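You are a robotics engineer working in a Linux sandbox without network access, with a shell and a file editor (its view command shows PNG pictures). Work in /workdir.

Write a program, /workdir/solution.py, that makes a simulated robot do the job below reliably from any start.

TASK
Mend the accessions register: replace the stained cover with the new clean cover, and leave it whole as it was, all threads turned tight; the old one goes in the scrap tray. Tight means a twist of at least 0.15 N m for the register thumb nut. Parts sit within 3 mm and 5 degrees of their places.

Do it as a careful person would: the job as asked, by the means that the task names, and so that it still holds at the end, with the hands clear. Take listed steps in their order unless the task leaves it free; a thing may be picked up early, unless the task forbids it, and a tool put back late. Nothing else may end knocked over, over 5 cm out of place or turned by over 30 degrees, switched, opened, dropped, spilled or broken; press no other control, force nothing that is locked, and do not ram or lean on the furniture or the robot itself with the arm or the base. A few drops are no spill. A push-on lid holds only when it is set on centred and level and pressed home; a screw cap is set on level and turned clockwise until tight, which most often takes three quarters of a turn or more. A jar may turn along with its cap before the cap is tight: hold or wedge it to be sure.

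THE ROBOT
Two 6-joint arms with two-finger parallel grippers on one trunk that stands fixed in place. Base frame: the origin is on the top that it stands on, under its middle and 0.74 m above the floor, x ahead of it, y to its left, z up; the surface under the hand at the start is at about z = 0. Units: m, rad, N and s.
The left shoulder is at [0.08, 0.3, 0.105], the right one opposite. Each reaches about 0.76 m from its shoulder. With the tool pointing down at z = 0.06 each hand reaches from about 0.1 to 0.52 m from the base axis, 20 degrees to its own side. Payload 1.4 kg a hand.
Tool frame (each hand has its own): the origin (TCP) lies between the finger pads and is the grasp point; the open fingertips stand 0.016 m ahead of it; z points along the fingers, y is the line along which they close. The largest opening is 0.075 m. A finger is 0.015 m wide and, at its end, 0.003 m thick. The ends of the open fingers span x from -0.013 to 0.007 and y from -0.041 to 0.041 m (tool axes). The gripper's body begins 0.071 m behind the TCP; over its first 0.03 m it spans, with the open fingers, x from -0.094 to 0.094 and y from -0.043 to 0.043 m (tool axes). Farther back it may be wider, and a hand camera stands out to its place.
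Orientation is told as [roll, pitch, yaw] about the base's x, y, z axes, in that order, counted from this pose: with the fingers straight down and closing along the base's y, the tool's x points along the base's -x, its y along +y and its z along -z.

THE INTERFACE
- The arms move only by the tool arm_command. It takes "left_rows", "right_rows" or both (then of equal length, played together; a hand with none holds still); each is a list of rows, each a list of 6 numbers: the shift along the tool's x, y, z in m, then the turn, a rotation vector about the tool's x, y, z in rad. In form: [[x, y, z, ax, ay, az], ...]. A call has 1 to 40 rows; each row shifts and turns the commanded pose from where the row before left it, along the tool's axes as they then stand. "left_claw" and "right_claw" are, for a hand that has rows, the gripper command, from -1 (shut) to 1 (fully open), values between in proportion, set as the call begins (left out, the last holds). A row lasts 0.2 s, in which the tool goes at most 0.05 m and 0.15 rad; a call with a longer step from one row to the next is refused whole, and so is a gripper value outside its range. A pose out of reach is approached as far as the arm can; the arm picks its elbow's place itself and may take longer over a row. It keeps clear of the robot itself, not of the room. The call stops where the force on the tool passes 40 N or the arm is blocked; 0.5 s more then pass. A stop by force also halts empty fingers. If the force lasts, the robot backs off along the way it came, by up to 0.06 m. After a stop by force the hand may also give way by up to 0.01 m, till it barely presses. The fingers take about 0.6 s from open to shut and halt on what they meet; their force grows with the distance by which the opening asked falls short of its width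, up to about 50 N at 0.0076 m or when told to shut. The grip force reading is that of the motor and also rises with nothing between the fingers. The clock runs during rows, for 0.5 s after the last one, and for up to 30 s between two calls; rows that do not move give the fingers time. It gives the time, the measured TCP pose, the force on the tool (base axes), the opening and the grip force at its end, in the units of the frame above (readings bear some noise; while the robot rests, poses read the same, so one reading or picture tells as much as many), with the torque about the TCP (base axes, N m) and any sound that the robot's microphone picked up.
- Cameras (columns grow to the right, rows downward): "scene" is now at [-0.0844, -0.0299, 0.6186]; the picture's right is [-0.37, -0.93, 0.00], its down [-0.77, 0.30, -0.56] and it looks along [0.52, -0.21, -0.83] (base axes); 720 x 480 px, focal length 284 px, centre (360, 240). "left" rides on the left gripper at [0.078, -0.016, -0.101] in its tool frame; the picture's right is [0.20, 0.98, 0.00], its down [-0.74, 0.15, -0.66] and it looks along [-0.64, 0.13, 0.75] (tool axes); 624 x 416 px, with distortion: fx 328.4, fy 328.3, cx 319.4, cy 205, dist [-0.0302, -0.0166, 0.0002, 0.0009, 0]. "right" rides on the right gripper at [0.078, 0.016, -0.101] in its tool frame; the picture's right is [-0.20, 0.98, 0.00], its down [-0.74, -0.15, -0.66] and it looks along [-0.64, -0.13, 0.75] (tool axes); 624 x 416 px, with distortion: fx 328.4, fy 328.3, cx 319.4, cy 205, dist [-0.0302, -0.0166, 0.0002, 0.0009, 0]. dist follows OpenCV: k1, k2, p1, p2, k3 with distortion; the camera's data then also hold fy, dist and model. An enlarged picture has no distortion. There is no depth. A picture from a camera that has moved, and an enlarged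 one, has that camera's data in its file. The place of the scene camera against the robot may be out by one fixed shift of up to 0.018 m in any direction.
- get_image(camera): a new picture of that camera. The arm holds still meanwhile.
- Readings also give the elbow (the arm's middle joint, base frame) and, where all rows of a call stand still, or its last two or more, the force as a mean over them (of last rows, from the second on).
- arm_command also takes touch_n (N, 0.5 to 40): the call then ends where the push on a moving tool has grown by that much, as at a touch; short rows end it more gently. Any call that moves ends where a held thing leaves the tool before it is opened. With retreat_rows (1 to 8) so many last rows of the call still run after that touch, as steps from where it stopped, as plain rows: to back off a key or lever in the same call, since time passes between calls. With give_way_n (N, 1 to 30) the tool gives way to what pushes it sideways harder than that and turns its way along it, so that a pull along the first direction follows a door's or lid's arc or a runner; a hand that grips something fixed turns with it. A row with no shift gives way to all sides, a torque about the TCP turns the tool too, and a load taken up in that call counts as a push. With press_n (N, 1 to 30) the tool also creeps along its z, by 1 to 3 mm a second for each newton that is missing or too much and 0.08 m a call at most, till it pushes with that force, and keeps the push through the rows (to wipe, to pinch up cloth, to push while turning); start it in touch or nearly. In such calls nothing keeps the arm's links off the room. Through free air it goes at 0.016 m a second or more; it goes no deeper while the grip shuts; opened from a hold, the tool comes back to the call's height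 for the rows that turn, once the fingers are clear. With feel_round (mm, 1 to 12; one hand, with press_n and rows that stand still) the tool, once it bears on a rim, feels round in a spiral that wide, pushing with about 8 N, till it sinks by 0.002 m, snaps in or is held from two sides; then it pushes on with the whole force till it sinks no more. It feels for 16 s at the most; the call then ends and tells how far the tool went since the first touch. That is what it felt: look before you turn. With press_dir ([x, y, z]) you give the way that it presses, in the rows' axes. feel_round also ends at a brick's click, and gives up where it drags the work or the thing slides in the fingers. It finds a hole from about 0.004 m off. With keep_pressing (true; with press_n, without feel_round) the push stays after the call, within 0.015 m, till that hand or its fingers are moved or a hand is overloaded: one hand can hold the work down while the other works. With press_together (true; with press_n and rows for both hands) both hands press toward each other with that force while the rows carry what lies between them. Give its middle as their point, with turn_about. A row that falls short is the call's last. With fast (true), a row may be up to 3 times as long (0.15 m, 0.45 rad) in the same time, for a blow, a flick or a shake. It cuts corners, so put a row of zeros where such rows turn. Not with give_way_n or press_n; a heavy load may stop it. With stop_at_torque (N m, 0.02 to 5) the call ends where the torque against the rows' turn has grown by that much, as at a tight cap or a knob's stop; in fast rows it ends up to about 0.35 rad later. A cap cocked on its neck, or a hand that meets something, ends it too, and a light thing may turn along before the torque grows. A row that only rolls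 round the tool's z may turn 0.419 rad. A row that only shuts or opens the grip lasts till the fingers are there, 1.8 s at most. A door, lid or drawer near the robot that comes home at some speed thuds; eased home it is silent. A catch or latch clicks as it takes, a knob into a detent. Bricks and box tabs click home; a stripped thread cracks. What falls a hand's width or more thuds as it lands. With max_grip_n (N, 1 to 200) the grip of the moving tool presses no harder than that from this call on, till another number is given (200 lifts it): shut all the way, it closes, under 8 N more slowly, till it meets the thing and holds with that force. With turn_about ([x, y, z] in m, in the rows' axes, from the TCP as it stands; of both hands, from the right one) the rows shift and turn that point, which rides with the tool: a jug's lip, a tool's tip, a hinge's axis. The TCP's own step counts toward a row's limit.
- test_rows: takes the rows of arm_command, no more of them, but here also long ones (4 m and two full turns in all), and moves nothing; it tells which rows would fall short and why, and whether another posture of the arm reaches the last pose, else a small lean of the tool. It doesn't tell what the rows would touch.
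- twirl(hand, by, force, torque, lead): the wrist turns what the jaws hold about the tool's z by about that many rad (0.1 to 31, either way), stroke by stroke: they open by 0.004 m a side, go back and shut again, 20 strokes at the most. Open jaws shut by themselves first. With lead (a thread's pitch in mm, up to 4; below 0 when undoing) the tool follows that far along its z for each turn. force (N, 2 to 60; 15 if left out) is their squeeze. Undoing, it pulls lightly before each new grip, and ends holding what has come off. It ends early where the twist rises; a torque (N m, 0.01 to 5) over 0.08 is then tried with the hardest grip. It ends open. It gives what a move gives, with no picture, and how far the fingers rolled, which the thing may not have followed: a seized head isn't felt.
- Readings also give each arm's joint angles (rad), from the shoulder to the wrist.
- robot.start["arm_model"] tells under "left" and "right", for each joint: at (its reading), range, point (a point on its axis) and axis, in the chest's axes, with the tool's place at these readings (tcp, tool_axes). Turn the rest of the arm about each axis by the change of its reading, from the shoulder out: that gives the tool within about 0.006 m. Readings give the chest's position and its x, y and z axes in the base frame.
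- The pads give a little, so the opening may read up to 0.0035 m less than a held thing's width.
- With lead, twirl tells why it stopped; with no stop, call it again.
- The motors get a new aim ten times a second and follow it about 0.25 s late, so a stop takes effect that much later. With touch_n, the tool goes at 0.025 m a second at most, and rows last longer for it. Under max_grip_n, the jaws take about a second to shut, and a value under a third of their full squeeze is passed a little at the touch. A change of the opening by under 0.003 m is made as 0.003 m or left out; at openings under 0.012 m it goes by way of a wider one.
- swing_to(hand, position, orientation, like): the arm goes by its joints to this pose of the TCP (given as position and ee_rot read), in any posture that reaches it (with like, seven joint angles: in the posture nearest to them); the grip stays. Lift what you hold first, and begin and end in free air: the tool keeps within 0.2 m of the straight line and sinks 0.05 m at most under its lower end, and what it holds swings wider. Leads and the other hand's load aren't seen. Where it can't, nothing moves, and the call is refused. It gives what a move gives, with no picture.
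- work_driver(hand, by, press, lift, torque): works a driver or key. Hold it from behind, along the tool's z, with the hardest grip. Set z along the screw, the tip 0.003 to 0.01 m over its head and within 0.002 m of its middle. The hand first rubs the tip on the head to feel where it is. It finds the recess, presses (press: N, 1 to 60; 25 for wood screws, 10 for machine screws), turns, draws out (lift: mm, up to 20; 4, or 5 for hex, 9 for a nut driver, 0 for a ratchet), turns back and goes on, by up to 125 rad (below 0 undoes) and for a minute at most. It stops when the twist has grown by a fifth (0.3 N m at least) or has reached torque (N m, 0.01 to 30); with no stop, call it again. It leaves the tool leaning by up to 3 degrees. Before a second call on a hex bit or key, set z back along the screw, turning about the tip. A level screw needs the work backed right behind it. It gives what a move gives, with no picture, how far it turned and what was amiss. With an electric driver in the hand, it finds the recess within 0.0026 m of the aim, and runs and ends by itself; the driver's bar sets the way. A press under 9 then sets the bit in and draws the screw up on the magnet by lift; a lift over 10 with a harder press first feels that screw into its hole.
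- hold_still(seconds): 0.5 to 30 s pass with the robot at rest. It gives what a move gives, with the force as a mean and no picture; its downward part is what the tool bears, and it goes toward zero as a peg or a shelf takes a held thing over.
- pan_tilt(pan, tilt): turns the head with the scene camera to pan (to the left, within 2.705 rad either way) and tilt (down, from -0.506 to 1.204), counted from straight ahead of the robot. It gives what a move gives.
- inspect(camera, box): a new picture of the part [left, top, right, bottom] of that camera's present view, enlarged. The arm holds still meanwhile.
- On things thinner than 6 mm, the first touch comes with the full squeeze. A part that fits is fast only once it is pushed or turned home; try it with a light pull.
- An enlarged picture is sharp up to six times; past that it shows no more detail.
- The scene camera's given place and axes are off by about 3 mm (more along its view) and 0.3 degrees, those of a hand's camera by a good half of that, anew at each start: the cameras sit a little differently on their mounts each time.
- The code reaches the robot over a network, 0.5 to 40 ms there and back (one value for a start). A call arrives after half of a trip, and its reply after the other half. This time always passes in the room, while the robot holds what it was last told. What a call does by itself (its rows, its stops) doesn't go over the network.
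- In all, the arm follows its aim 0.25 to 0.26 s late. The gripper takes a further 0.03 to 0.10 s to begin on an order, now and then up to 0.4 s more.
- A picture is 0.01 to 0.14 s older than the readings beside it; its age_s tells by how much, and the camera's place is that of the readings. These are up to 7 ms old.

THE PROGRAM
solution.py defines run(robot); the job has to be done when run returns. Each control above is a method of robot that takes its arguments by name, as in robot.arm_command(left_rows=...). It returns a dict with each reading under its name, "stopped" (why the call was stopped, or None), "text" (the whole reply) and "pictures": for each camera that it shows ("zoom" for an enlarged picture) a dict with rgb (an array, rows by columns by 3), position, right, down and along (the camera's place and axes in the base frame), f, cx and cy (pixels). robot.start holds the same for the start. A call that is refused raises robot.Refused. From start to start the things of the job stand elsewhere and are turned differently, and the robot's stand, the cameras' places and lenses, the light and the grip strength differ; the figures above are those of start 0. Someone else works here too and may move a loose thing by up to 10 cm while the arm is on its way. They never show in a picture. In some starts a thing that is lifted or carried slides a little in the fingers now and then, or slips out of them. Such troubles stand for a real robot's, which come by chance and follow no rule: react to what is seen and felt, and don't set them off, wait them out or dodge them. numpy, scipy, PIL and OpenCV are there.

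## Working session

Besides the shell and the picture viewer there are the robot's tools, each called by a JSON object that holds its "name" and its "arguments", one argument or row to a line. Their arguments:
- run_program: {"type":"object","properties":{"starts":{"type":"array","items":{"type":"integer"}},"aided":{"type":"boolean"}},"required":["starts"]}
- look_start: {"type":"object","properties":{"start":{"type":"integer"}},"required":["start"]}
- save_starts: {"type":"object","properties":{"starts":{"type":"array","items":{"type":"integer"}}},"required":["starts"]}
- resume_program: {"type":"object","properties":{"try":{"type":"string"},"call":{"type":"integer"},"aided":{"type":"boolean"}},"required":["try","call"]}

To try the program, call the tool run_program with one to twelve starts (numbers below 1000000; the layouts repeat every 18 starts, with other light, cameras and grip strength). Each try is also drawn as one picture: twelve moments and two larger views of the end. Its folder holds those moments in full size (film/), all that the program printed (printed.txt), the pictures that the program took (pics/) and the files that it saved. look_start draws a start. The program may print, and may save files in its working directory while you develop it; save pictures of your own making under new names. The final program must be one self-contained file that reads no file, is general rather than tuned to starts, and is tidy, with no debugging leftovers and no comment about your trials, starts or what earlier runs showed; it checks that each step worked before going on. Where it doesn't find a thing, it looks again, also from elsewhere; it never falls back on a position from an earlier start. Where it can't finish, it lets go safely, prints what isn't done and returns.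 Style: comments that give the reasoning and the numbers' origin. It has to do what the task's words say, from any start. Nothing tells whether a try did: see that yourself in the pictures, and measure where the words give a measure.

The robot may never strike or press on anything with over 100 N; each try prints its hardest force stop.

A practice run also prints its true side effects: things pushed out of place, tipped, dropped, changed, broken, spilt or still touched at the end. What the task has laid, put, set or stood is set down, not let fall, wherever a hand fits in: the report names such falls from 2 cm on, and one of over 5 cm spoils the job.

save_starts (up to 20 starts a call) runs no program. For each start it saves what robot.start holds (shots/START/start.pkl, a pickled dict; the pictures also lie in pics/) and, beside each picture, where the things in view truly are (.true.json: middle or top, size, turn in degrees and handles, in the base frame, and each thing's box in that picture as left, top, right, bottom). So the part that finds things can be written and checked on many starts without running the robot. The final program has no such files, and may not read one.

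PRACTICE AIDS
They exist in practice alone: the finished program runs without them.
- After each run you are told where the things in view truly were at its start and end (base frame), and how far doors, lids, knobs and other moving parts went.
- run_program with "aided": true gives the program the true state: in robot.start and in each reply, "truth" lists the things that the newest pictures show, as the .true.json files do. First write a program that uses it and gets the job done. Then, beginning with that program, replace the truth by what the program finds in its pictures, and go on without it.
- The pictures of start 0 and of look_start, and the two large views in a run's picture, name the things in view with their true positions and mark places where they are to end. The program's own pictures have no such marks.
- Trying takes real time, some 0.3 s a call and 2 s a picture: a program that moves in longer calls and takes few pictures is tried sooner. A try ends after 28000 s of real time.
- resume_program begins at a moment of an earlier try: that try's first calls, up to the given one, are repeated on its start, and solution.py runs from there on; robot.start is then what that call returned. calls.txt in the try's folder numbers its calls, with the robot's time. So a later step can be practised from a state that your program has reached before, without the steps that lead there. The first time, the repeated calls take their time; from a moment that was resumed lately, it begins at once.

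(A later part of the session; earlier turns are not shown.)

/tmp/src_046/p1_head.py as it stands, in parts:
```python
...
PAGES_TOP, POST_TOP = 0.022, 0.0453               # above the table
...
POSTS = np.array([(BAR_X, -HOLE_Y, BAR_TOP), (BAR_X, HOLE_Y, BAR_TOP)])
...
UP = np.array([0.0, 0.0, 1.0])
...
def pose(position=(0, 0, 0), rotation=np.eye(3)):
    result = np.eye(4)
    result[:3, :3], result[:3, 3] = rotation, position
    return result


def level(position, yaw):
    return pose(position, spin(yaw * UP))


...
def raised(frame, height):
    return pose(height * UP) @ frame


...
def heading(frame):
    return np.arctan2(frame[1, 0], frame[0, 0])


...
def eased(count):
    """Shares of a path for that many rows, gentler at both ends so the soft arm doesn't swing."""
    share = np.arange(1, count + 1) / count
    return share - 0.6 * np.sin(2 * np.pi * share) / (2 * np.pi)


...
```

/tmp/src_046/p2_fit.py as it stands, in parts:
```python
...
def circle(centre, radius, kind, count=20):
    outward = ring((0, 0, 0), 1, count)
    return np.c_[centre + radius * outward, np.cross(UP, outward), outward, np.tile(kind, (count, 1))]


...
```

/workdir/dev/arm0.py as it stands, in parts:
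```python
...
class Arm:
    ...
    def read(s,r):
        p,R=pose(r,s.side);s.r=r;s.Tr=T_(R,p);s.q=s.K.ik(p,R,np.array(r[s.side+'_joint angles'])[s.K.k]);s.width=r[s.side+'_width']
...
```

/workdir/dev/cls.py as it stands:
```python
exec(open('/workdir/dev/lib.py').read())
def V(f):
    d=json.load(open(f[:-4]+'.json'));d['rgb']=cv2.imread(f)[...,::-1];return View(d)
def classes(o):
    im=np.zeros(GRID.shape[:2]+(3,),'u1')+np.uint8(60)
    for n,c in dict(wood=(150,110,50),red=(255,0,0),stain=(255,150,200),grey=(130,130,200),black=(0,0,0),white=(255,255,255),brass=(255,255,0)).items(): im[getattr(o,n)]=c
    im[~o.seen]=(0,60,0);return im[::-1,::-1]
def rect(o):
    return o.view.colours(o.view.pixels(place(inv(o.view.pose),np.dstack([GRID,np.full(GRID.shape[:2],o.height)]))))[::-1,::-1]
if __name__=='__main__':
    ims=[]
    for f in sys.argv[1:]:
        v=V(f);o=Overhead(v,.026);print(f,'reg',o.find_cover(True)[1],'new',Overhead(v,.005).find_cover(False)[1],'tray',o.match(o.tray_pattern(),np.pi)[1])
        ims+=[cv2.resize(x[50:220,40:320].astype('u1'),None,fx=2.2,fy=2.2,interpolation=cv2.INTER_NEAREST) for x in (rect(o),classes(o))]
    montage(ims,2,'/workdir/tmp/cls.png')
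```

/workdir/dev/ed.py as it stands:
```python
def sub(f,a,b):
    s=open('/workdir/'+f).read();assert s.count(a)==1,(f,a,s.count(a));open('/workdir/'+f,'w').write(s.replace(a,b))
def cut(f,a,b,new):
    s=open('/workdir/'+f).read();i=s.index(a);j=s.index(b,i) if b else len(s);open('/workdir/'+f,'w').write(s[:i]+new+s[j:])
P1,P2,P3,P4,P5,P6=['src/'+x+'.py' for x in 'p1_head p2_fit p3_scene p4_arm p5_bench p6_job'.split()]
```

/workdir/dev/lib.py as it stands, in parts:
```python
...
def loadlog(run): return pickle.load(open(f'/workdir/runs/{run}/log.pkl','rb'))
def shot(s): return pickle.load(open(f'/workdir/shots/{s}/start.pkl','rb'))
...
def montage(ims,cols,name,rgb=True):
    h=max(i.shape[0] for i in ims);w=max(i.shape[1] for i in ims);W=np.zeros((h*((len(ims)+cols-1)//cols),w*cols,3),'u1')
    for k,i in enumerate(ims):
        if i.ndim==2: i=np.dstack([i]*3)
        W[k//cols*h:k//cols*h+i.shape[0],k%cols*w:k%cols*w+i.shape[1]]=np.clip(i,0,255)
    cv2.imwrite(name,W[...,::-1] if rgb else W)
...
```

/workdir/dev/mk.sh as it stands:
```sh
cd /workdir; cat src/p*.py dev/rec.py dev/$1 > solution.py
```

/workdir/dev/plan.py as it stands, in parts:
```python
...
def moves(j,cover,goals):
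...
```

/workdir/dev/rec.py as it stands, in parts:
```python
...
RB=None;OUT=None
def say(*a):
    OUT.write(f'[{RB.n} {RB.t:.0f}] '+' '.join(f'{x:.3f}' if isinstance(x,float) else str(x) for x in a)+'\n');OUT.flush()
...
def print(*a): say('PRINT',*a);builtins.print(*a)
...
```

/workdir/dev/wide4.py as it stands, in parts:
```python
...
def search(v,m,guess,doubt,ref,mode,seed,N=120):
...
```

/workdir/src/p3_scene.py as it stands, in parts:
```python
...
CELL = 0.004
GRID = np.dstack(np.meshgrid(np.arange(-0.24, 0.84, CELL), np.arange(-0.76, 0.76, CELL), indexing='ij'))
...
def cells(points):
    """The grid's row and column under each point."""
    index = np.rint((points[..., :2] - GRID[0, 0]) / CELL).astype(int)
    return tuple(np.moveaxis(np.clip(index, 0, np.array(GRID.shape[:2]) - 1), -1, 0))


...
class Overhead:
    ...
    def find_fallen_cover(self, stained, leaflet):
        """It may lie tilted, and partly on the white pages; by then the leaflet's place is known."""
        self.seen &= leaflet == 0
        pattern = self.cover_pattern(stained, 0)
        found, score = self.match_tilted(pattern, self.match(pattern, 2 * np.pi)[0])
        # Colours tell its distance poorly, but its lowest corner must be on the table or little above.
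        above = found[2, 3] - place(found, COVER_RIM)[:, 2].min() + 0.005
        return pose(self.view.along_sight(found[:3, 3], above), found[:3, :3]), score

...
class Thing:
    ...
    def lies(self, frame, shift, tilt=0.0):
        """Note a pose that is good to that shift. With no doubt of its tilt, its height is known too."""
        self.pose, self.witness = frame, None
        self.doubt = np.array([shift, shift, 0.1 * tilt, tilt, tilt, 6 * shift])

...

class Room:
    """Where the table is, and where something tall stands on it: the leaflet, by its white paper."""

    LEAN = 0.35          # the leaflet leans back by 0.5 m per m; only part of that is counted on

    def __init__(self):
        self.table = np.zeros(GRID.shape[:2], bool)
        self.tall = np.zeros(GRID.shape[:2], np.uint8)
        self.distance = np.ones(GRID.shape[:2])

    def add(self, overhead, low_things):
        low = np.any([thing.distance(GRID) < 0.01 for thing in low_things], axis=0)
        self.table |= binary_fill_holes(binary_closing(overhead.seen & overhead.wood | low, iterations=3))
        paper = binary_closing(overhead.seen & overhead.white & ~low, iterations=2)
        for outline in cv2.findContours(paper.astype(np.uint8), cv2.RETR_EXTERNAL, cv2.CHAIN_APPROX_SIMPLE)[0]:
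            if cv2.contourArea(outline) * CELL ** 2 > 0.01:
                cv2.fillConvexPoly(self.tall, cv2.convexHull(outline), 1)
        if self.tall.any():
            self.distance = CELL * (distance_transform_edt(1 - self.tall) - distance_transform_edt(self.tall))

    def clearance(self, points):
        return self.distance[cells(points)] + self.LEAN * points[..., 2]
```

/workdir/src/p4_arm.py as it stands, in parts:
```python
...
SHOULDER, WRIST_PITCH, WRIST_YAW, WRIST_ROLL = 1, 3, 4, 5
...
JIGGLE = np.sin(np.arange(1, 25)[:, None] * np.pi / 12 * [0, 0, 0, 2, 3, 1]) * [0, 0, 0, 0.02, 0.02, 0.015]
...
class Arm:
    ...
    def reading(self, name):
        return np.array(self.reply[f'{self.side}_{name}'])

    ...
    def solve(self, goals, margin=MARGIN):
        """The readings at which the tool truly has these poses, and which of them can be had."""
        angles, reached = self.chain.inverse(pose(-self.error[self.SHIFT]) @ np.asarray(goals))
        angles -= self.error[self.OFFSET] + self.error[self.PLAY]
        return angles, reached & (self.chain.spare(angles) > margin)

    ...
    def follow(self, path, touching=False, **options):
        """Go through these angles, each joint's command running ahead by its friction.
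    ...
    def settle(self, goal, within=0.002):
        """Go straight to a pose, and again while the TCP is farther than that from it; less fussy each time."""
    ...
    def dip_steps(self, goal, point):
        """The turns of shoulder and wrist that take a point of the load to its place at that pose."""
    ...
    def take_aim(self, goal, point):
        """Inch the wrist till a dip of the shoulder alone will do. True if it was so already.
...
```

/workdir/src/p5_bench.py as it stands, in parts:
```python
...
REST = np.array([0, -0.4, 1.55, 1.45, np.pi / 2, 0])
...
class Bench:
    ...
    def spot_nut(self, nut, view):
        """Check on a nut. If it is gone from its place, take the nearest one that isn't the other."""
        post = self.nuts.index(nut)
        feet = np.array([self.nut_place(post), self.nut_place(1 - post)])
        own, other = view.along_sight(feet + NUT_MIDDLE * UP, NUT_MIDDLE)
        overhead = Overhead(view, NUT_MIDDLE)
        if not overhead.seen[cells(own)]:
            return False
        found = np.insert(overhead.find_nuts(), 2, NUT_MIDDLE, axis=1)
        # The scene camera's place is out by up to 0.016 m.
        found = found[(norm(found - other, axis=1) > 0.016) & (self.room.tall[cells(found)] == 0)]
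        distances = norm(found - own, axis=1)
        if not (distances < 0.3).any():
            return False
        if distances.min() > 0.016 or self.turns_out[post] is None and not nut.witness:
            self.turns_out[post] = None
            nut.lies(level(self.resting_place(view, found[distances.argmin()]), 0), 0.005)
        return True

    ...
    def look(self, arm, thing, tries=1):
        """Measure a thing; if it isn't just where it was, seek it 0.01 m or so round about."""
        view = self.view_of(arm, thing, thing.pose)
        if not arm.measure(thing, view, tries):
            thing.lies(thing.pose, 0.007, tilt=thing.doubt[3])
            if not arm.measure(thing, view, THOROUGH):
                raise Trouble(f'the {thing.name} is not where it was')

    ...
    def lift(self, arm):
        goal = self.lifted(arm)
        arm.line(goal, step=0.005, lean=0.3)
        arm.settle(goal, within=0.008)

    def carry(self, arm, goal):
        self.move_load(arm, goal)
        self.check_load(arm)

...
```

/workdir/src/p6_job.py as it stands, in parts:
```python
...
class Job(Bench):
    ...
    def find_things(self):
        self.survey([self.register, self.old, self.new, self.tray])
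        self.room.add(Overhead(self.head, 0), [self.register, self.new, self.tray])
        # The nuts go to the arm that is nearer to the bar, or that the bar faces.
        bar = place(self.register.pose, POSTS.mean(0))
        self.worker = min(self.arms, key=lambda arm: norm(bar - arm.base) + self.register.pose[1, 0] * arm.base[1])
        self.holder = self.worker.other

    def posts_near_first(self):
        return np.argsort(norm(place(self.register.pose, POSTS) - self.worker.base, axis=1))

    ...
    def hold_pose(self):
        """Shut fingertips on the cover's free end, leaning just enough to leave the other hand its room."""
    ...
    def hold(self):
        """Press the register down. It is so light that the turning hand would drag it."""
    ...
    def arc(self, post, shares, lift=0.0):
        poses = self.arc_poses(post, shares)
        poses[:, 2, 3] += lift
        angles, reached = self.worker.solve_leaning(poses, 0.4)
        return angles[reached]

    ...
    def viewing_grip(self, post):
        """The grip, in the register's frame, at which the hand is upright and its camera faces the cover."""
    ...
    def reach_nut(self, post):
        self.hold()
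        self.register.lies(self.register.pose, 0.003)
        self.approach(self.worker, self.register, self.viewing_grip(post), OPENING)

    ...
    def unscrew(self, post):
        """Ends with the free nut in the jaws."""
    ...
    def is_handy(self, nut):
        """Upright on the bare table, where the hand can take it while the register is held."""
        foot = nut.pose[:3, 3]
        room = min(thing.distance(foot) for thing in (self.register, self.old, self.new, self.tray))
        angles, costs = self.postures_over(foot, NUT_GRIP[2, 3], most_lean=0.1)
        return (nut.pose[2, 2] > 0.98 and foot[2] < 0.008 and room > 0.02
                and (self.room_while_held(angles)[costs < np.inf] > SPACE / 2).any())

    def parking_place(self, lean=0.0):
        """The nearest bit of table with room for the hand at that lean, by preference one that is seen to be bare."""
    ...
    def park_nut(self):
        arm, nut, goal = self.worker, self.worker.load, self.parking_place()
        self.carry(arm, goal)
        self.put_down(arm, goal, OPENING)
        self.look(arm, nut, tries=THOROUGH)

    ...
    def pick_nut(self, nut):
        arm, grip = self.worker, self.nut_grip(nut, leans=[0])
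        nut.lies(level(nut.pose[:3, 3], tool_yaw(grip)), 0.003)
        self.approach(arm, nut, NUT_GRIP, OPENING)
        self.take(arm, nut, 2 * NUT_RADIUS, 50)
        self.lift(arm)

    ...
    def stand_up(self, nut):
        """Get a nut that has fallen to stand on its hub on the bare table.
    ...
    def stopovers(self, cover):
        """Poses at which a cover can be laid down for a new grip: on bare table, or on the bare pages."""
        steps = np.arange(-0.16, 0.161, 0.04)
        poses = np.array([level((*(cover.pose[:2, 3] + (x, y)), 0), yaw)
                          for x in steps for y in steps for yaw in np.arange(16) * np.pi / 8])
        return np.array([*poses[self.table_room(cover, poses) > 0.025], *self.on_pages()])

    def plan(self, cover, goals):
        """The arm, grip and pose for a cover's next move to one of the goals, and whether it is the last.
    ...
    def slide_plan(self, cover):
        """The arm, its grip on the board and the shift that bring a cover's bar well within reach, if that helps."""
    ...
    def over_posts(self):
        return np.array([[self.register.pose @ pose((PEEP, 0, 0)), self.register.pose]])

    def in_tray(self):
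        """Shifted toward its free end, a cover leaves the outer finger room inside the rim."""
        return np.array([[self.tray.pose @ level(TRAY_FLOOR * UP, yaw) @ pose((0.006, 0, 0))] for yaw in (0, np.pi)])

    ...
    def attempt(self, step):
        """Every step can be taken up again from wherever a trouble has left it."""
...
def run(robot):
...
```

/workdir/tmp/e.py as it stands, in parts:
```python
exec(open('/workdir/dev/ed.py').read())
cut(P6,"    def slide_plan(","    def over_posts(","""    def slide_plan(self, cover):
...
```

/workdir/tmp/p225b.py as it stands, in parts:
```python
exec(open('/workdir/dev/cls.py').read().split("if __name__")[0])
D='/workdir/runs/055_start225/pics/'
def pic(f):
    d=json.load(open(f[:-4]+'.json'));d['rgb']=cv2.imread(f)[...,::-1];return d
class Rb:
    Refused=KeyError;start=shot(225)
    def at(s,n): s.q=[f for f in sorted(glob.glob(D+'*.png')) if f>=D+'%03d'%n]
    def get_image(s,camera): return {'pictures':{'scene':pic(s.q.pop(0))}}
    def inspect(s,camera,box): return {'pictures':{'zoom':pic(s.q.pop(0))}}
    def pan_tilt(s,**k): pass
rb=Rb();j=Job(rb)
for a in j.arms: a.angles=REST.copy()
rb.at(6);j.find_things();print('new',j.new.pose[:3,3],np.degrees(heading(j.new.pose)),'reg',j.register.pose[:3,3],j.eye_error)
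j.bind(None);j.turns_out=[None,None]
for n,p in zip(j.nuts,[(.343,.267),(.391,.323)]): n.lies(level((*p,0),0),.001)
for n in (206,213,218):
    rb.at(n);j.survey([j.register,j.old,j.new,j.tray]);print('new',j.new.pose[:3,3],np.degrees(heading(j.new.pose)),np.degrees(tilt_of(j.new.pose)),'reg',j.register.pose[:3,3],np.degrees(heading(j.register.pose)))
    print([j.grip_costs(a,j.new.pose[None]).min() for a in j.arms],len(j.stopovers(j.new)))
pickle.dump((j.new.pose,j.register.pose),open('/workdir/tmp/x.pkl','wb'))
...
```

View /workdir/tmp/cls.png

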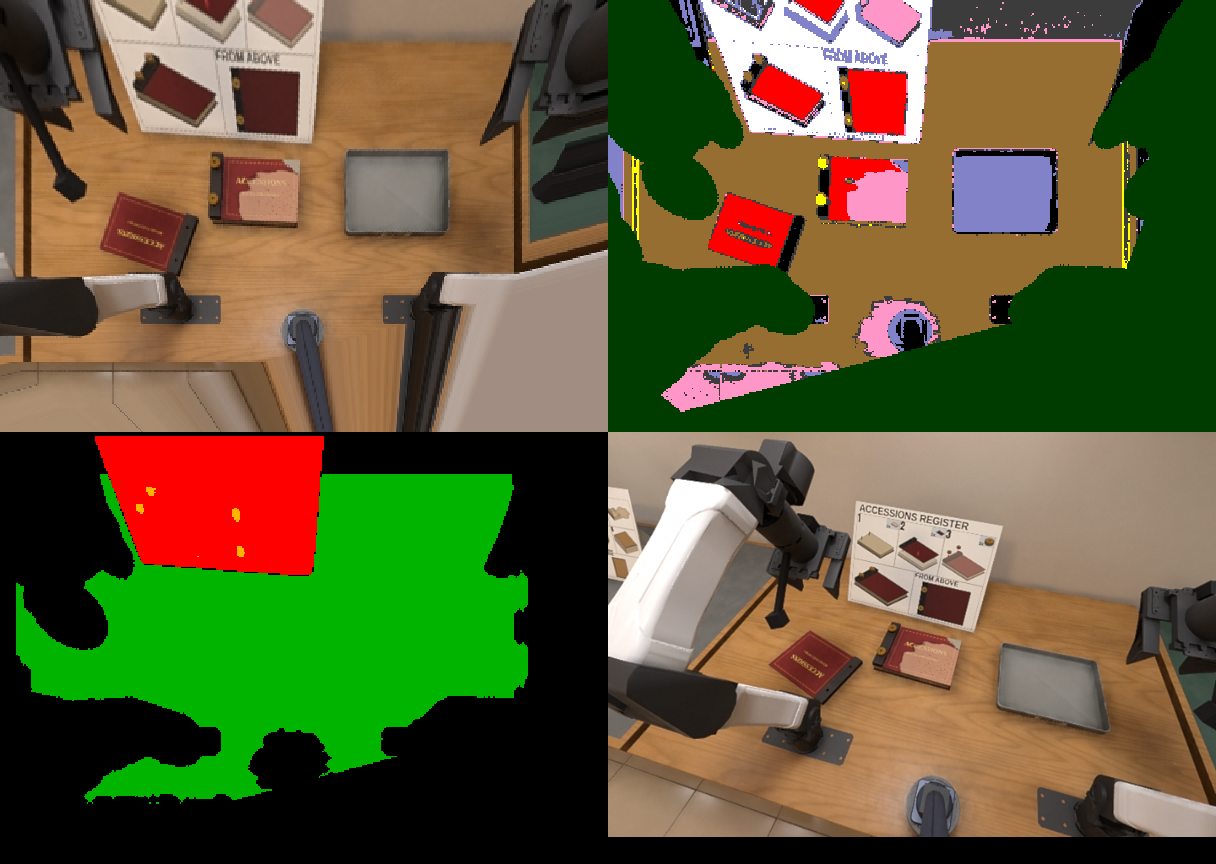

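```bash
cd /workdir && python - <<'EOF'
exec(open('/workdir/dev/ed.py').read())
sub(P3,'''class Room:
''','''def hulls(region, least_area):
    """The cells within the convex hulls of a region's larger patches."""
    filled = np.zeros(region.shape, np.uint8)
    for outline in cv2.findContours(region.astype(np.uint8), cv2.RETR_EXTERNAL, cv2.CHAIN_APPROX_SIMPLE)[0]:
        if cv2.contourArea(outline) * CELL ** 2 > least_area:
            cv2.fillConvexPoly(filled, cv2.convexHull(outline), 1)
    return filled > 0


class Room:
''')
sub(P3,'''        self.table = np.zeros(GRID.shape[:2], bool)
        self.tall = np.zeros(GRID.shape[:2], np.uint8)
''','''        self.table, self.tall = np.zeros((2, *GRID.shape[:2]), bool)
''')
sub(P3,'''        self.table |= binary_fill_holes(binary_closing(overhead.seen & overhead.wood | low, iterations=3))
        paper = binary_closing(overhead.seen & overhead.white & ~low, iterations=2)
        for outline in cv2.findContours(paper.astype(np.uint8), cv2.RETR_EXTERNAL, cv2.CHAIN_APPROX_SIMPLE)[0]:
            if cv2.contourArea(outline) * CELL ** 2 > 0.01:
                cv2.fillConvexPoly(self.tall, cv2.convexHull(outline), 1)
        if self.tall.any():
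            self.distance = CELL * (distance_transform_edt(1 - self.tall) - distance_transform_edt(self.tall))
''','''        wood = binary_opening(overhead.seen & overhead.wood, iterations=2)
        # A table has no bays, so it goes on under what the arms hide of it.
        hidden = hulls(wood | low, 0.1) & ~overhead.seen
        self.table |= binary_fill_holes(binary_closing(wood | low | hidden, iterations=3))
        self.tall |= hulls(binary_closing(overhead.seen & overhead.white & ~low, iterations=2), 0.01)
        if self.tall.any():
            self.distance = CELL * (distance_transform_edt(~self.tall) - distance_transform_edt(self.tall))
''')
sub(P3,'self.seen &= leaflet == 0','self.seen &= ~leaflet')
sub(P5,'(self.room.tall[cells(found)] == 0)','~self.room.tall[cells(found)]')
EOF
grep -n "tall" src/*.py | cut -c1-140; ls runs | wc -l; du -sh runs/051_start50; ls runs/051_start50 | grep -v jpg; ls runs/051_start50/pics | head -8
cat > dev/tables.py <<'EOF'
# room maps + whole plan from the real first survey of traced runs
exec(open('/workdir/dev/plan.py').read().split("if __name__")[0])
from multiprocessing import Pool
os.makedirs('/workdir/tmp/first',exist_ok=True)
def first(run):
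    f=f'/workdir/tmp/first/{run}.pkl'
    if not os.path.exists(f):
        D=loadlog(run);pickle.dump(dict(start=D['start'],log=D['log'][:12]),open(f,'wb'))
    return pickle.load(open(f,'rb'))
def job_from(run):
    D=first(run)
    if D['start']['time']: return None
    class Rb:
        start=D['start'];i=0;Refused=KeyError
        def __getattr__(s,name):
            def f(**kw):
                e=D['log'][s.i];s.i+=1;assert e['name']==name;return e['r']
            return f
    j=Job(Rb())
    try: j.find_things()
    except (AssertionError,IndexError): return None
    h=j.head;j.scene=lambda:h;return j
def park(j):
    j.hold_posture=j.holder.solve([raised(j.register.pose@j.hold_pose(),.012)])[0][0]
    for p in j.posts_near_first():
        a=j.worker;a.angles=j.arc(p,[.5],.02)[0];a.load=j.nuts[p];j.turns_out[p]=None;j.nuts[p].lies(j.parking_place(),.001);a.load=None
    a.angles=REST.copy()
def one(run):
    j=job_from(run)
    if j is None: return None
    for k in range(2):
        m=j.slide_plan(j.new)
        if m: j.new.pose=pose(m[2])@j.new.pose
    park(j);handy=[bool(j.is_handy(n)) for n in j.nuts]
    m=np.dstack([j.room.tall*255,j.room.table*180,0*j.room.tall]).astype('u1')
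    for n in j.nuts: cv2.circle(m,tuple(int(x) for x in cells(n.pose[:3,3])[::-1]),4,(255,255,0),-1)
    return f"{run} {len(j.stopovers(j.new))} {handy} {moves(j,j.old,j.in_tray())} | {moves(j,j.new,j.over_posts())}",m[::-2,::-2]
if __name__=='__main__':
    runs={r.split('start')[1]:r for r in sorted(os.listdir('/workdir/runs')) if os.path.exists(f'/workdir/runs/{r}/log.pkl') and r[:3] not in('053','054')}
    with Pool(2) as p: O=[o for o in p.map(one,runs.values(),1) if o]
    print(len(O),'runs');[print(t) for t,_ in O if 'FAIL' in t or 'False' in t]
    montage([m for _,m in O],7,'/workdir/tmp/cls.png')
EOF
time python dev/tables.py 2>&1 | tail
```

```text
src/p3_scene.py:183:    """Where the table is, and where something tall stands on it: the leaflet, by its white paper."""
src/p3_scene.py:188:        self.table, self.tall = np.zeros((2, *GRID.shape[:2]), bool)
src/p3_scene.py:197:        self.tall |= hulls(binary_closing(overhead.seen & overhead.white & ~low, iterations=2), 0.01)
src/p3_scene.py:198:        if self.tall.any():
src/p3_scene.py:199:            self.distance = CELL * (distance_transform_edt(~self.tall) - distance_transform_edt(self.tall))
src/p5_bench.py:84:            yield *Overhead(self.head, PAGES_TOP).find_fallen_cover(stained, self.room.tall), 0.15
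src/p5_bench.py:128:        found = found[(norm(found - other, axis=1) > 0.016) & ~self.room.tall[cells(found)]]
src/p5_bench.py:255:        """Take an empty hand to a posture, above the low things and clear of the tall ones."""
147
215M	runs/051_start50
calls.txt
film
film.png
log.pkl
pics
printed.txt
solution.py
trace.txt
views273.pkl
views297.pkl
views321.pkl
000_left.json
000_left.png
000_right.json
000_right.png
000_scene.json
000_scene.png
006_scene.json
006_scene.png
Traceback (most recent call last):
  File "/workdir/dev/tables.py", line 40, in <module>
    with Pool(2) as p: O=[o for o in p.map(one,runs.values(),1) if o]
                                     ~~~~~^^^^^^^^^^^^^^^^^^^^^
KeyError: 'pictures'
real	1m9.341s
user	2m2.790s
sys	0m3.132s
```

View /workdir/tmp/cls.png

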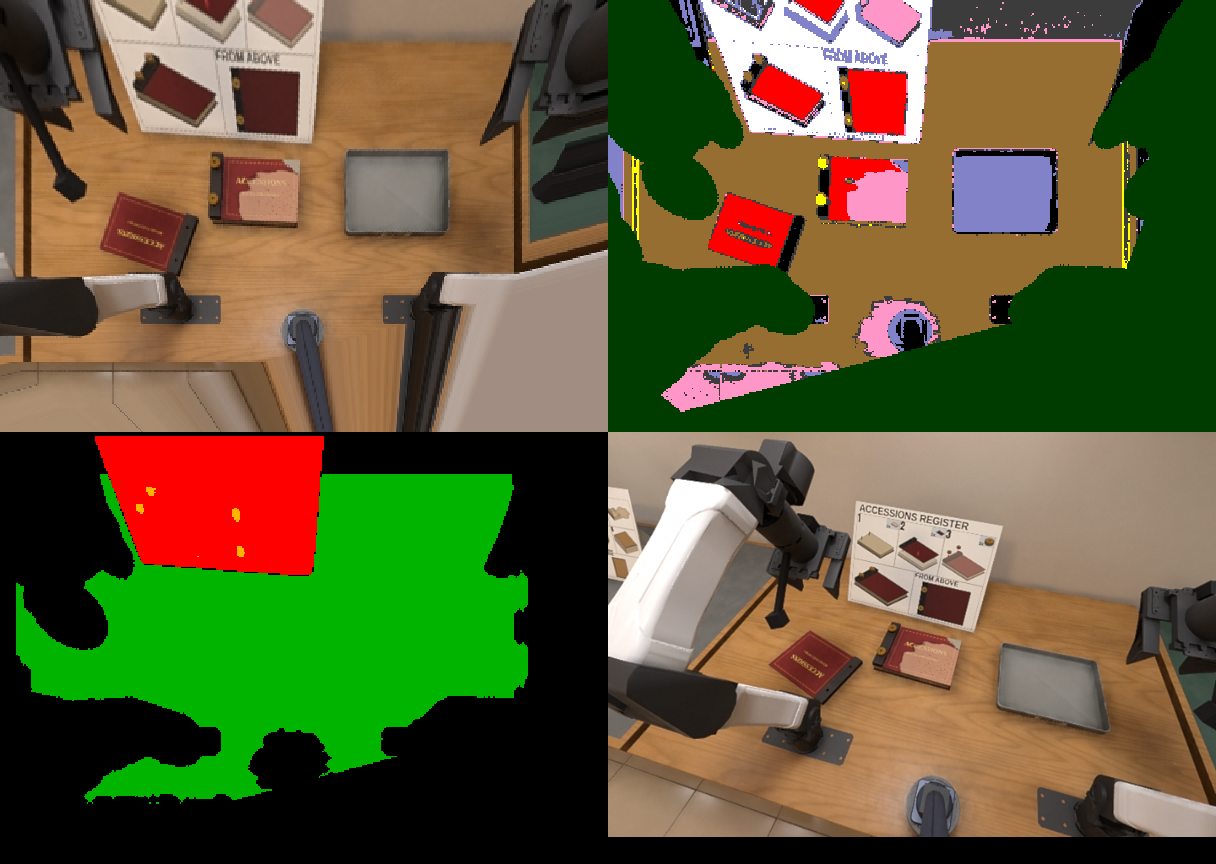

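```bash
cd /workdir && rm -rf tmp/first && python - <<'EOF'
s=open('/workdir/dev/tables.py').read()
a=s.index("os.makedirs");b=s.index("def park(")
s=s[:a]+'''def pic(f):
    d=json.load(open(f[:-4]+'.json'));d['rgb']=cv2.imread(f)[...,::-1];return d
def job_from(run):
    q=sorted(glob.glob(f'/workdir/runs/{run}/pics/0*.png'))[3:]
    if len(q)<3 or not q[0].endswith('006_scene.png'): return None
    def pop(kind): assert kind in q[0];return {'pictures':{kind:pic(q.pop(0))}}
    class Rb:
        Refused=KeyError;start=shot(int(run.split('start')[1])%18)
        def get_image(s,camera): return pop('scene')
        def inspect(s,camera,box): return pop('zoom')
        def pan_tilt(s,**k): pass
    j=Job(Rb());j.rest=lambda a,turn=0:setattr(a,'angles',REST+[turn,0,0,0,0,0])
    try: j.find_things()
    except (AssertionError,IndexError): return None
    h=j.head;j.scene=lambda:h;return j
'''+s[b:]
s=s.replace("if os.path.exists(f'/workdir/runs/{r}/log.pkl') and r[:3] not in('053','054')","if r[:3]>='030' and os.path.exists(f'/workdir/runs/{r}/pics/006_scene.png')").replace("m[::-2,::-2]","m[::-3,::-3]").replace("],7,","],8,")
open('/workdir/dev/tables.py','w').write(s)
EOF
time python dev/tables.py 2>&1 | tail -8 | cut -c1-200; awk '{printf "%s", substr($4,1,1)}' runs/055_start220/calls.txt | fold -w 100
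```

```text
29 runs
aapgiiaagaaaaaaagagaagaaaaagaaagaaagaaagaaagaaaagaaagaaagaaagaaigaiaaiaaaiaagagaagaaagaaagaaagaaagaa
agaaagaaagaaagaaagaaagaaigaiaaiaaaiaaaapgiiaagagaaagahaggaaapgiiipgiiaagagaaaagagaaggaagaaaaapgiiiaa
gagaaagagaggaaaaagaaaaagaaagaaagaaaaaaaaiaiaaaaapgiipgaaiaaiiaaagaaaaaaaiaiaaiaaigagaaagagaaigagaaga
aagagaaagaaagaaagaaagaaaagaaagaaagaaagaaaagaaaaaaaaaaaaiaiaaiaaigagagagaaaaaaaaagagaaigagaaagaaagaaa
aagagaaigaagaaaaagaaaaaagaaagagaaigaagaagaaagaaaaaagagaaigagaaaagaaaagaaaaagagaaigaagaaaagagaaagagaa
igaagaaagaaagaaaagagaaigagaaaagaaagagaaigagaaagaaaagaaaaagagaaigaagagaaagagaaigaagaagaaagagaaigagaag
aaagagaaigagagaaaaagaaagagaaigaagaagaaaaaagaaaaagagaaigaagaaagaaaaagaaaaaagagaaigaagagaagaaagagaaiga
gagagaaaagagaaigagagagaaagagaaigagaaaaaagaaagaaaaaaagagaaigagagaaagagaaagaaaagaaaagaaagaaagaaagaaaag
aaagaaaagaaaaaaaaaaagagaaaaaaaagagaaaaaaaaaapgii
real	1m44.018s
user	3m18.847s
sys	0m2.532s
```

View /workdir/tmp/cls.png

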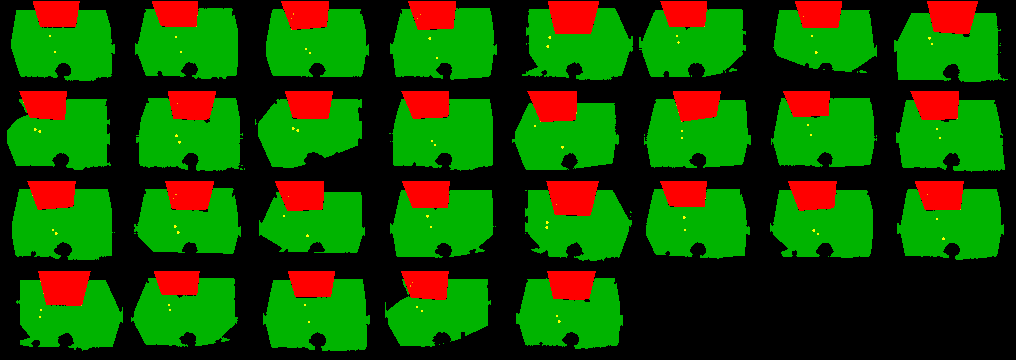

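```bash
cd /workdir && ls runs/055_start220/pics | grep png | awk -F_ '($1+0>=500 && $1+0<=580)||($1+0>=850&&$1+0<=900)' | sed 's/.png//' | sort -n | tr '\n' ' '
```

```text
501_left 503_left 506_zoom 507_left 509_left 514_left 519_left 525_left 527_left 531_zoom 532_left 535_left 540_left 542_left 546_left 548_left 551_zoom 552_left 555_left 559_left 563_left 568_left 570_left 574_zoom 575_left 577_left 852_left 857_left 861_left 866_left 879_left 881_left 890_left 892_left 
```

```bash
cd /workdir && ls runs/055_start220/pics | grep png | awk -F_ '($1+0>=440 && $1+0<=500)||($1+0>=770&&$1+0<=825)' | sed 's/.png//' | sort -n | tr '\n' ' '
```

```text
440_left 444_left 451_left 453_left 456_zoom 457_left 460_left 466_left 473_left 477_left 479_left 482_zoom 483_left 486_left 489_left 494_left 770_zoom 771_left 773_left 775_left 777_left 781_left 783_left 786_zoom 787_left 789_left 796_left 800_left 809_left 811_left 814_zoom 815_left 817_left 819_left 823_left 825_left 
```

```bash
cd /workdir && cat > tmp/v220.py <<'EOF'
exec(open('/workdir/dev/cls.py').read().split("if __name__")[0])
D='/workdir/runs/055_start220/pics/'
ims=[]
for n in ['444_left','451_left','456_zoom','819_left','823_left','814_zoom']:
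    im=cv2.imread(D+n+'.png')[...,::-1]
    im=cv2.resize(im[130:310,185:455],(450,300),interpolation=cv2.INTER_CUBIC) if 'left' in n else cv2.resize(im,(450,300))
    ims.append(cv2.putText(np.ascontiguousarray(im),n,(5,15),0,.5,(0,255,0)))
montage(ims,3,'/workdir/tmp/cls.png')
EOF
python tmp/v220.py
```

```text
(no output)
```

View /workdir/tmp/cls.png

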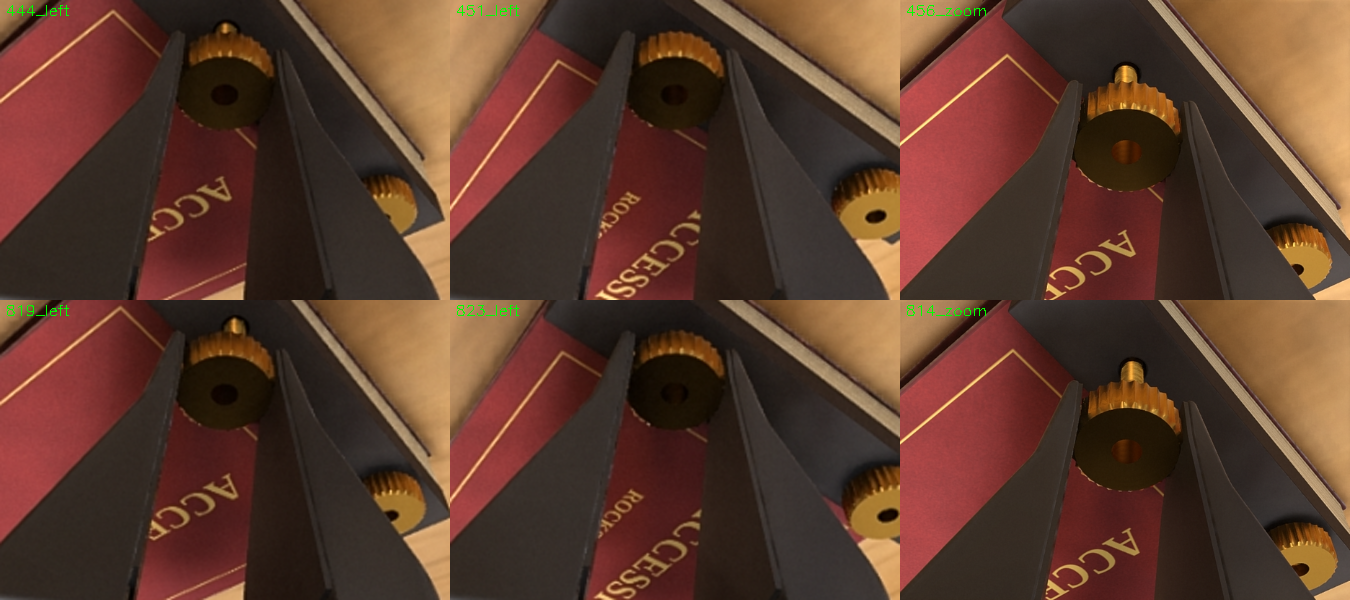

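```bash
cd /workdir && for r in runs/04[67]_* runs/055_*; do echo -n "${r##*start}:$(awk '{printf "%s", substr($4,1,1)}' $r/calls.txt | grep -o 'gagaaig' | wc -l) "; done; echo; for r in runs/04[0-9]_*/trace.txt runs/05[0-4]_*/trace.txt; do awk -v r=${r:5:12} '/> start_nut/{on=1;n=0} on&&/comes_off/{n++; if($NF=="False"){o=o" "n;on=0}} END{if(o)printf "%s:%s; ", r,o}' $r; done | sed 's/_start/:/g; s#/t*:#:#g'
```

```text
200:1 201:1 202:2 203:1 204:4 205:8 206:4 207:1 208:1 209:16 210:2 211:2 212:1 213:2 214:0 215:6 216:1 217:8 218:4 219:0 220:20 221:0 222:0 223:3 224:0 225:0 226:0 
040:1: 2 2; 040:110: 1 7; 040:122: 2 4; 040:125: 1 2; 040:9: 2 3; 041:124: 4 1; 041:17: 1 2; 041:3: 4 1; 041:4: 4 1; 041:6: 2 1; 042:11: 1 1; 042:13: 1 2; 042:3: 1 4; 042:38: 2 2; 042:41: 1 1; 042:50: 4; 042:52: 2 2; 042:7: 2 2; 050:205: 2 2; 050:209: 2 1; 050:212: 1 2; 050:217: 1 1; 051:212: 1 2; 051:3: 1 2; 051:46: 1 1; 051:50: 2 2; 051:52: 2 1; 051:59: 1 1; 053:212: 2; 054:212: 1; 
```

```bash
cd /workdir && cat > dev/starts.py <<'EOF'
import re,glob,sys,numpy as np
import matplotlib;matplotlib.use('Agg');import matplotlib.pyplot as plt
EOF
cat > dev/starts.py <<'EOF'
import re,glob,sys,numpy as np
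np.set_printoptions(precision=1,suppress=True,linewidth=200)
A=[]
vec=lambda s:np.array(s.split(),float)
for f in sorted(sum([glob.glob(f'/workdir/runs/{p}_*/trace.txt') for p in sys.argv[1:]],[])):
    on=0
    for l in open(f):
        if '> start_nut' in l: on=1;post=np.array([-91,42.3*(2*int(l.split()[-1])-1),23.3]);L=[];M=[];k=0
        if not on: continue
        m=re.search(r'load in register \[(.*?)\] tilt (.*)',l)
        if m: L.append(np.r_[vec(m[1])-post,float(m[2])])
        m=re.search(r'mv . 24 .*F \[(.*?)\]',l)
        if m: F=vec(m[1]);i=len(L)
        if 'comes_off' in l:
            ok='False' in l;A.append((f.split('/')[-2].replace('_start',':'),k,ok,L[i-1],L[i] if i<len(L) else L[-1]*np.nan,F));k+=1;on=not ok
for ok in (True,False):
    B=[a for a in A if a[2]==ok];print(ok,len(B))
    print('  z after',np.sort([a[4][2] for a in B]).round(0).astype(int).tolist())
    for n,x in (('pre',[a[3] for a in B]),('after',[a[4] for a in B]),('F',[a[5] for a in B])): print(' ',n,np.nanmean(x,0),np.nanstd(x,0))
for a in A:
    if a[0] in ('040:110','041:3','042:3'): print(*a)
EOF
python dev/starts.py '04?' '05?'
```

```text
True 57
  z after [-6, -5, -5, -5, -5, -5, -4, -4, -4, -4, -4, -4, -4, -4, -4, -4, -4, -4, -4, -4, -4, -4, -4, -4, -4, -4, -4, -4, -4, -4, -4, -4, -4, -4, -4, -4, -4, -4, -4, -4, -4, -4, -4, -4, -4, -4, -3, -3, -3, -3, -3, -3, -3, -3, -3, -3, -3]
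  pre [0.8 0.9 3.5 0.3] [0.9 0.8 1.4 0.2]
  after [ 0.5  0.5 -3.8  2. ] [0.5 0.7 0.6 0.5]
  F [-2.3  1.2  0.7] [1.8 1.4 1.9]
False 53
  z after [-4, -4, -3, -3, -2, -2, -2, -2, -2, -1, -1, -1, -1, -1, -1, -1, -1, -1, -1, -1, -1, -1, -1, -1, -1, -1, -1, -1, -1, -1, -1, -1, -1, -1, -1, -1, -1, -1, -1, -1, -1, -1, 0, 0, 0, 0, 0, 0, 0, 0, 0, 0, 0]
  pre [0.4 0.5 3.8 0.4] [1.1 0.7 1.4 0.2]
  after [-2.6  1.6 -1.   1.9] [2.  2.6 0.8 0.5]
  F [-2.8  1.6  1.7] [1.3 0.9 1.9]
040:110 0 True [-0.2  0.4  3.5  0.3] [ 0.1  1.  -3.1  2.1] [-1.2  0.1 -1. ]
040:110 0 False [0.7 0.7 4.3 0.3] [-3.1  2.  -1.   2.2] [-3.9  3.7  1.4]
040:110 1 False [2.  1.2 2.2 0.5] [-2.8  0.9 -1.   2. ] [-3.7  2.2  1.2]
040:110 2 False [-0.8 -0.2  3.9  0.3] [-3.5  3.6 -1.   1.5] [-3.9  2.7 -0.2]
040:110 3 False [-0.2  2.   3.1  0.2] [-4.8  7.2 -1.   1.9] [-2.6  2.1  0.3]
040:110 4 False [ 1.  -1.   4.9  0.3] [-2.9  2.8 -0.7  1.7] [-4.1  2.1 -0.5]
040:110 5 False [-1.3  0.5  3.6  0.6] [-3.1  4.2 -0.9  1.4] [-3.7  1.8  0. ]
040:110 6 True [ 2.4 -0.1  5.1  0.5] [ 1.   1.  -3.8  1.8] [-3.2  4.  -0.4]
041:3 0 False [ 0.7 -0.4  5.6  0.1] [-3.3  2.5 -0.5  2.3] [-2.7  1.9  1.7]
041:3 0 False [1.4 0.7 7.3 0.4] [-1.1  6.1 -0.8  2. ] [-2.5  2.2  0. ]
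041:3 1 False [ 2.4 -0.4  2.   0.7] [-0.9  4.9 -0.8  1.5] [-3.6  2.3  1.4]
041:3 2 False [-1.6  0.1  2.5  0.2] [-4.5  5.8 -0.8  1.1] [-5.2  2.1  0.3]
041:3 3 True [0.8 1.5 1.6 0.4] [ 1.1  0.3 -3.7  2.5] [-3.   2.4 -0.3]
041:3 0 True [0.  0.2 2.7 0.1] [-0.3  0.  -3.9  1.4] [-2.   0.9  1.7]
042:3 0 True [0.5 0.1 0.9 0.6] [ 1.4  0.3 -4.6  2.6] [-3.   2.4 -1.2]
042:3 0 False [ 0.9 -0.2  2.8  0.2] [-4.6  0.3 -0.3  1.5] [-2.6  1.7  4.5]
042:3 1 False [1.  0.5 3.2 0.4] [-2.3  3.5 -1.2  1.7] [-4.2  2.4  1.8]
042:3 2 False [-1.6 -0.6  2.2  0.5] [-5.8 -1.2 -0.2  2. ] [-3.3  1.7  3.5]
042:3 3 True [0.9 2.  3.2 0.7] [ 0.4  0.9 -3.5  1.4] [-1.1  1.5  4. ]
```

```bash
cd /workdir && cat > tmp/st2.py <<'EOF'
import re,glob,sys,numpy as np
np.set_printoptions(precision=1,suppress=True,linewidth=200)
A=[]
vec=lambda s:np.array(s.split(),float)
for f in sorted(glob.glob('/workdir/runs/0[45]?_*/trace.txt')):
    on=0
    for l in open(f):
        if '> start_nut' in l: on=1;M=[]
        if not on: continue
        m=re.search(r'mv . (\d+) .*miss \[(.*?)\] \[(.*?)\].*F \[(.*?)\]',l)
        if m:
            M.append(np.r_[vec(m[2]),vec(m[3]),vec(m[4])])
            if m[1]=='24': k=M[-2:]
        if 'comes_off' in l: ok='False' in l;A.append((ok,k));on=not ok
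for ok in(True,False):
    B=np.array([k for o,k in A if o==ok])
    for i,n in enumerate(('touch','jiggle')): print(ok,n,'mean',B[:,i].mean(0),'\n        sd',B[:,i].std(0))
EOF
python tmp/st2.py
```

```text
True touch mean [ 0.  -0.2  0.3  0.1 -2.8  2.1 -2.6 -0.5  0.2 -1.1  0.3  1.1] 
        sd [0.8 0.6 0.9 1.3 3.8 4.  4.4 2.3 1.4 1.3 1.  1.3]
True jiggle mean [ 0.8 -0.   2.2 -0.  -3.7 -4.6  3.1  2.4 -1.5 -2.3  1.2  0.7] 
        sd [0.9 0.9 0.7 2.1 4.3 5.5 5.2 3.6 4.7 1.8 1.4 1.9]
False touch mean [-0.  -0.1  0.7  0.3 -4.6  2.7 -2.5  0.2  0.2 -1.   0.5  1.3] 
        sd [0.8 0.6 1.3 0.8 3.8 4.  4.9 1.9 1.8 1.4 1.  1.4]
False jiggle mean [ 0.1  1.2  4.5 -0.6 -9.8 -5.  10.1  4.7 -1.1 -2.8  1.6  1.7] 
        sd [1.7 1.1 1.  1.7 5.1 4.9 6.1 5.1 3.9 1.3 0.9 1.9]
```

```bash
cd /workdir && cat > dev/e19.py <<'EOF'
def spiral(n,turns,r):
    t=np.arange(1,n+1)/n;a=2*np.pi*turns*t;rr=r*np.minimum(t/.9,(1-t)/.1);J=np.zeros((n,6));J[:,3]=rr*np.cos(a);J[:,4]=rr*np.sin(a);return J
def dip(arm,goal,first,depth,J):
    start,sh=arm.angles,np.arange(6)==SHOULDER
    touch=start+sh*arm.dip_steps(raised(goal,-first),0*UP);end=start+sh*arm.dip_steps(raised(goal,-depth),0*UP)
    arm.follow(start+eased(6)[:,None]*(touch-start),touching=True)
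    if J is not None: arm.follow(np.linspace(touch,end,len(J))+J,touching=True)
VAR=dict(A=(.0015,.006,JIGGLE),B=(.004,.004,None),C=(.004,.006,spiral(37,4,.018)),D=(.006,.008,spiral(37,4,.022)),E=(.005,.007,JIGGLE))
def go():
    j=Job(RB);assert j.attempt(j.find_things);arm,reg=j.worker,j.register
    rng=np.random.default_rng(int(RB.start['left_position'][0]*1e4));post=j.posts_near_first()[rng.integers(2)]
    def off():
        if j.turns_out[post] is not None: j.reach_nut(post);j.unscrew(post);j.park_nut()
    assert j.attempt(off);res={k:'' for k in VAR};todo=[(k,o) for o in np.c_[rng.normal(0,.0006,(6,2)),np.zeros(6)] for k in VAR]
    def tries():
        nut=j.nuts[post]
        if not(nut.witness and j.is_handy(nut)): j.stand_up(nut)
        j.hold();j.pick_nut(nut)
        sunk=j.viewing_grip(post)@inv(arm.grip);on_tip=level((*POSTS[post,:2],POST_TOP-PAGES_TOP),heading(sunk))
        while todo:
            k,o=todo.pop(0);j.carry(arm,reg.pose@on_tip);reg.lies(reg.pose,.003);j.look(arm,reg,tries=30)
            arm.settle(raised(reg.pose@on_tip@pose(o),.005)@arm.grip)
            for _ in range(3):
                j.look(arm,reg,tries=3)
                if arm.take_aim(reg.pose@on_tip@pose(o),0*UP): break
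            dip(arm,reg.pose@on_tip,*VAR[k]);F=arm.reading('wrist_force');j.look(arm,reg,tries=8);p=(inv(reg.pose@on_tip)@arm.load_pose)[:3,3]*1e3
            say('DIP',k,*(o[:2]*1e3),*p,*F);res[k]+='+' if p[2]<-2.5 else '-';j.lift(arm)
    j.attempt(tries);print(res)
EOF
bash dev/mk.sh e19.py
```

```text
(no output)
```

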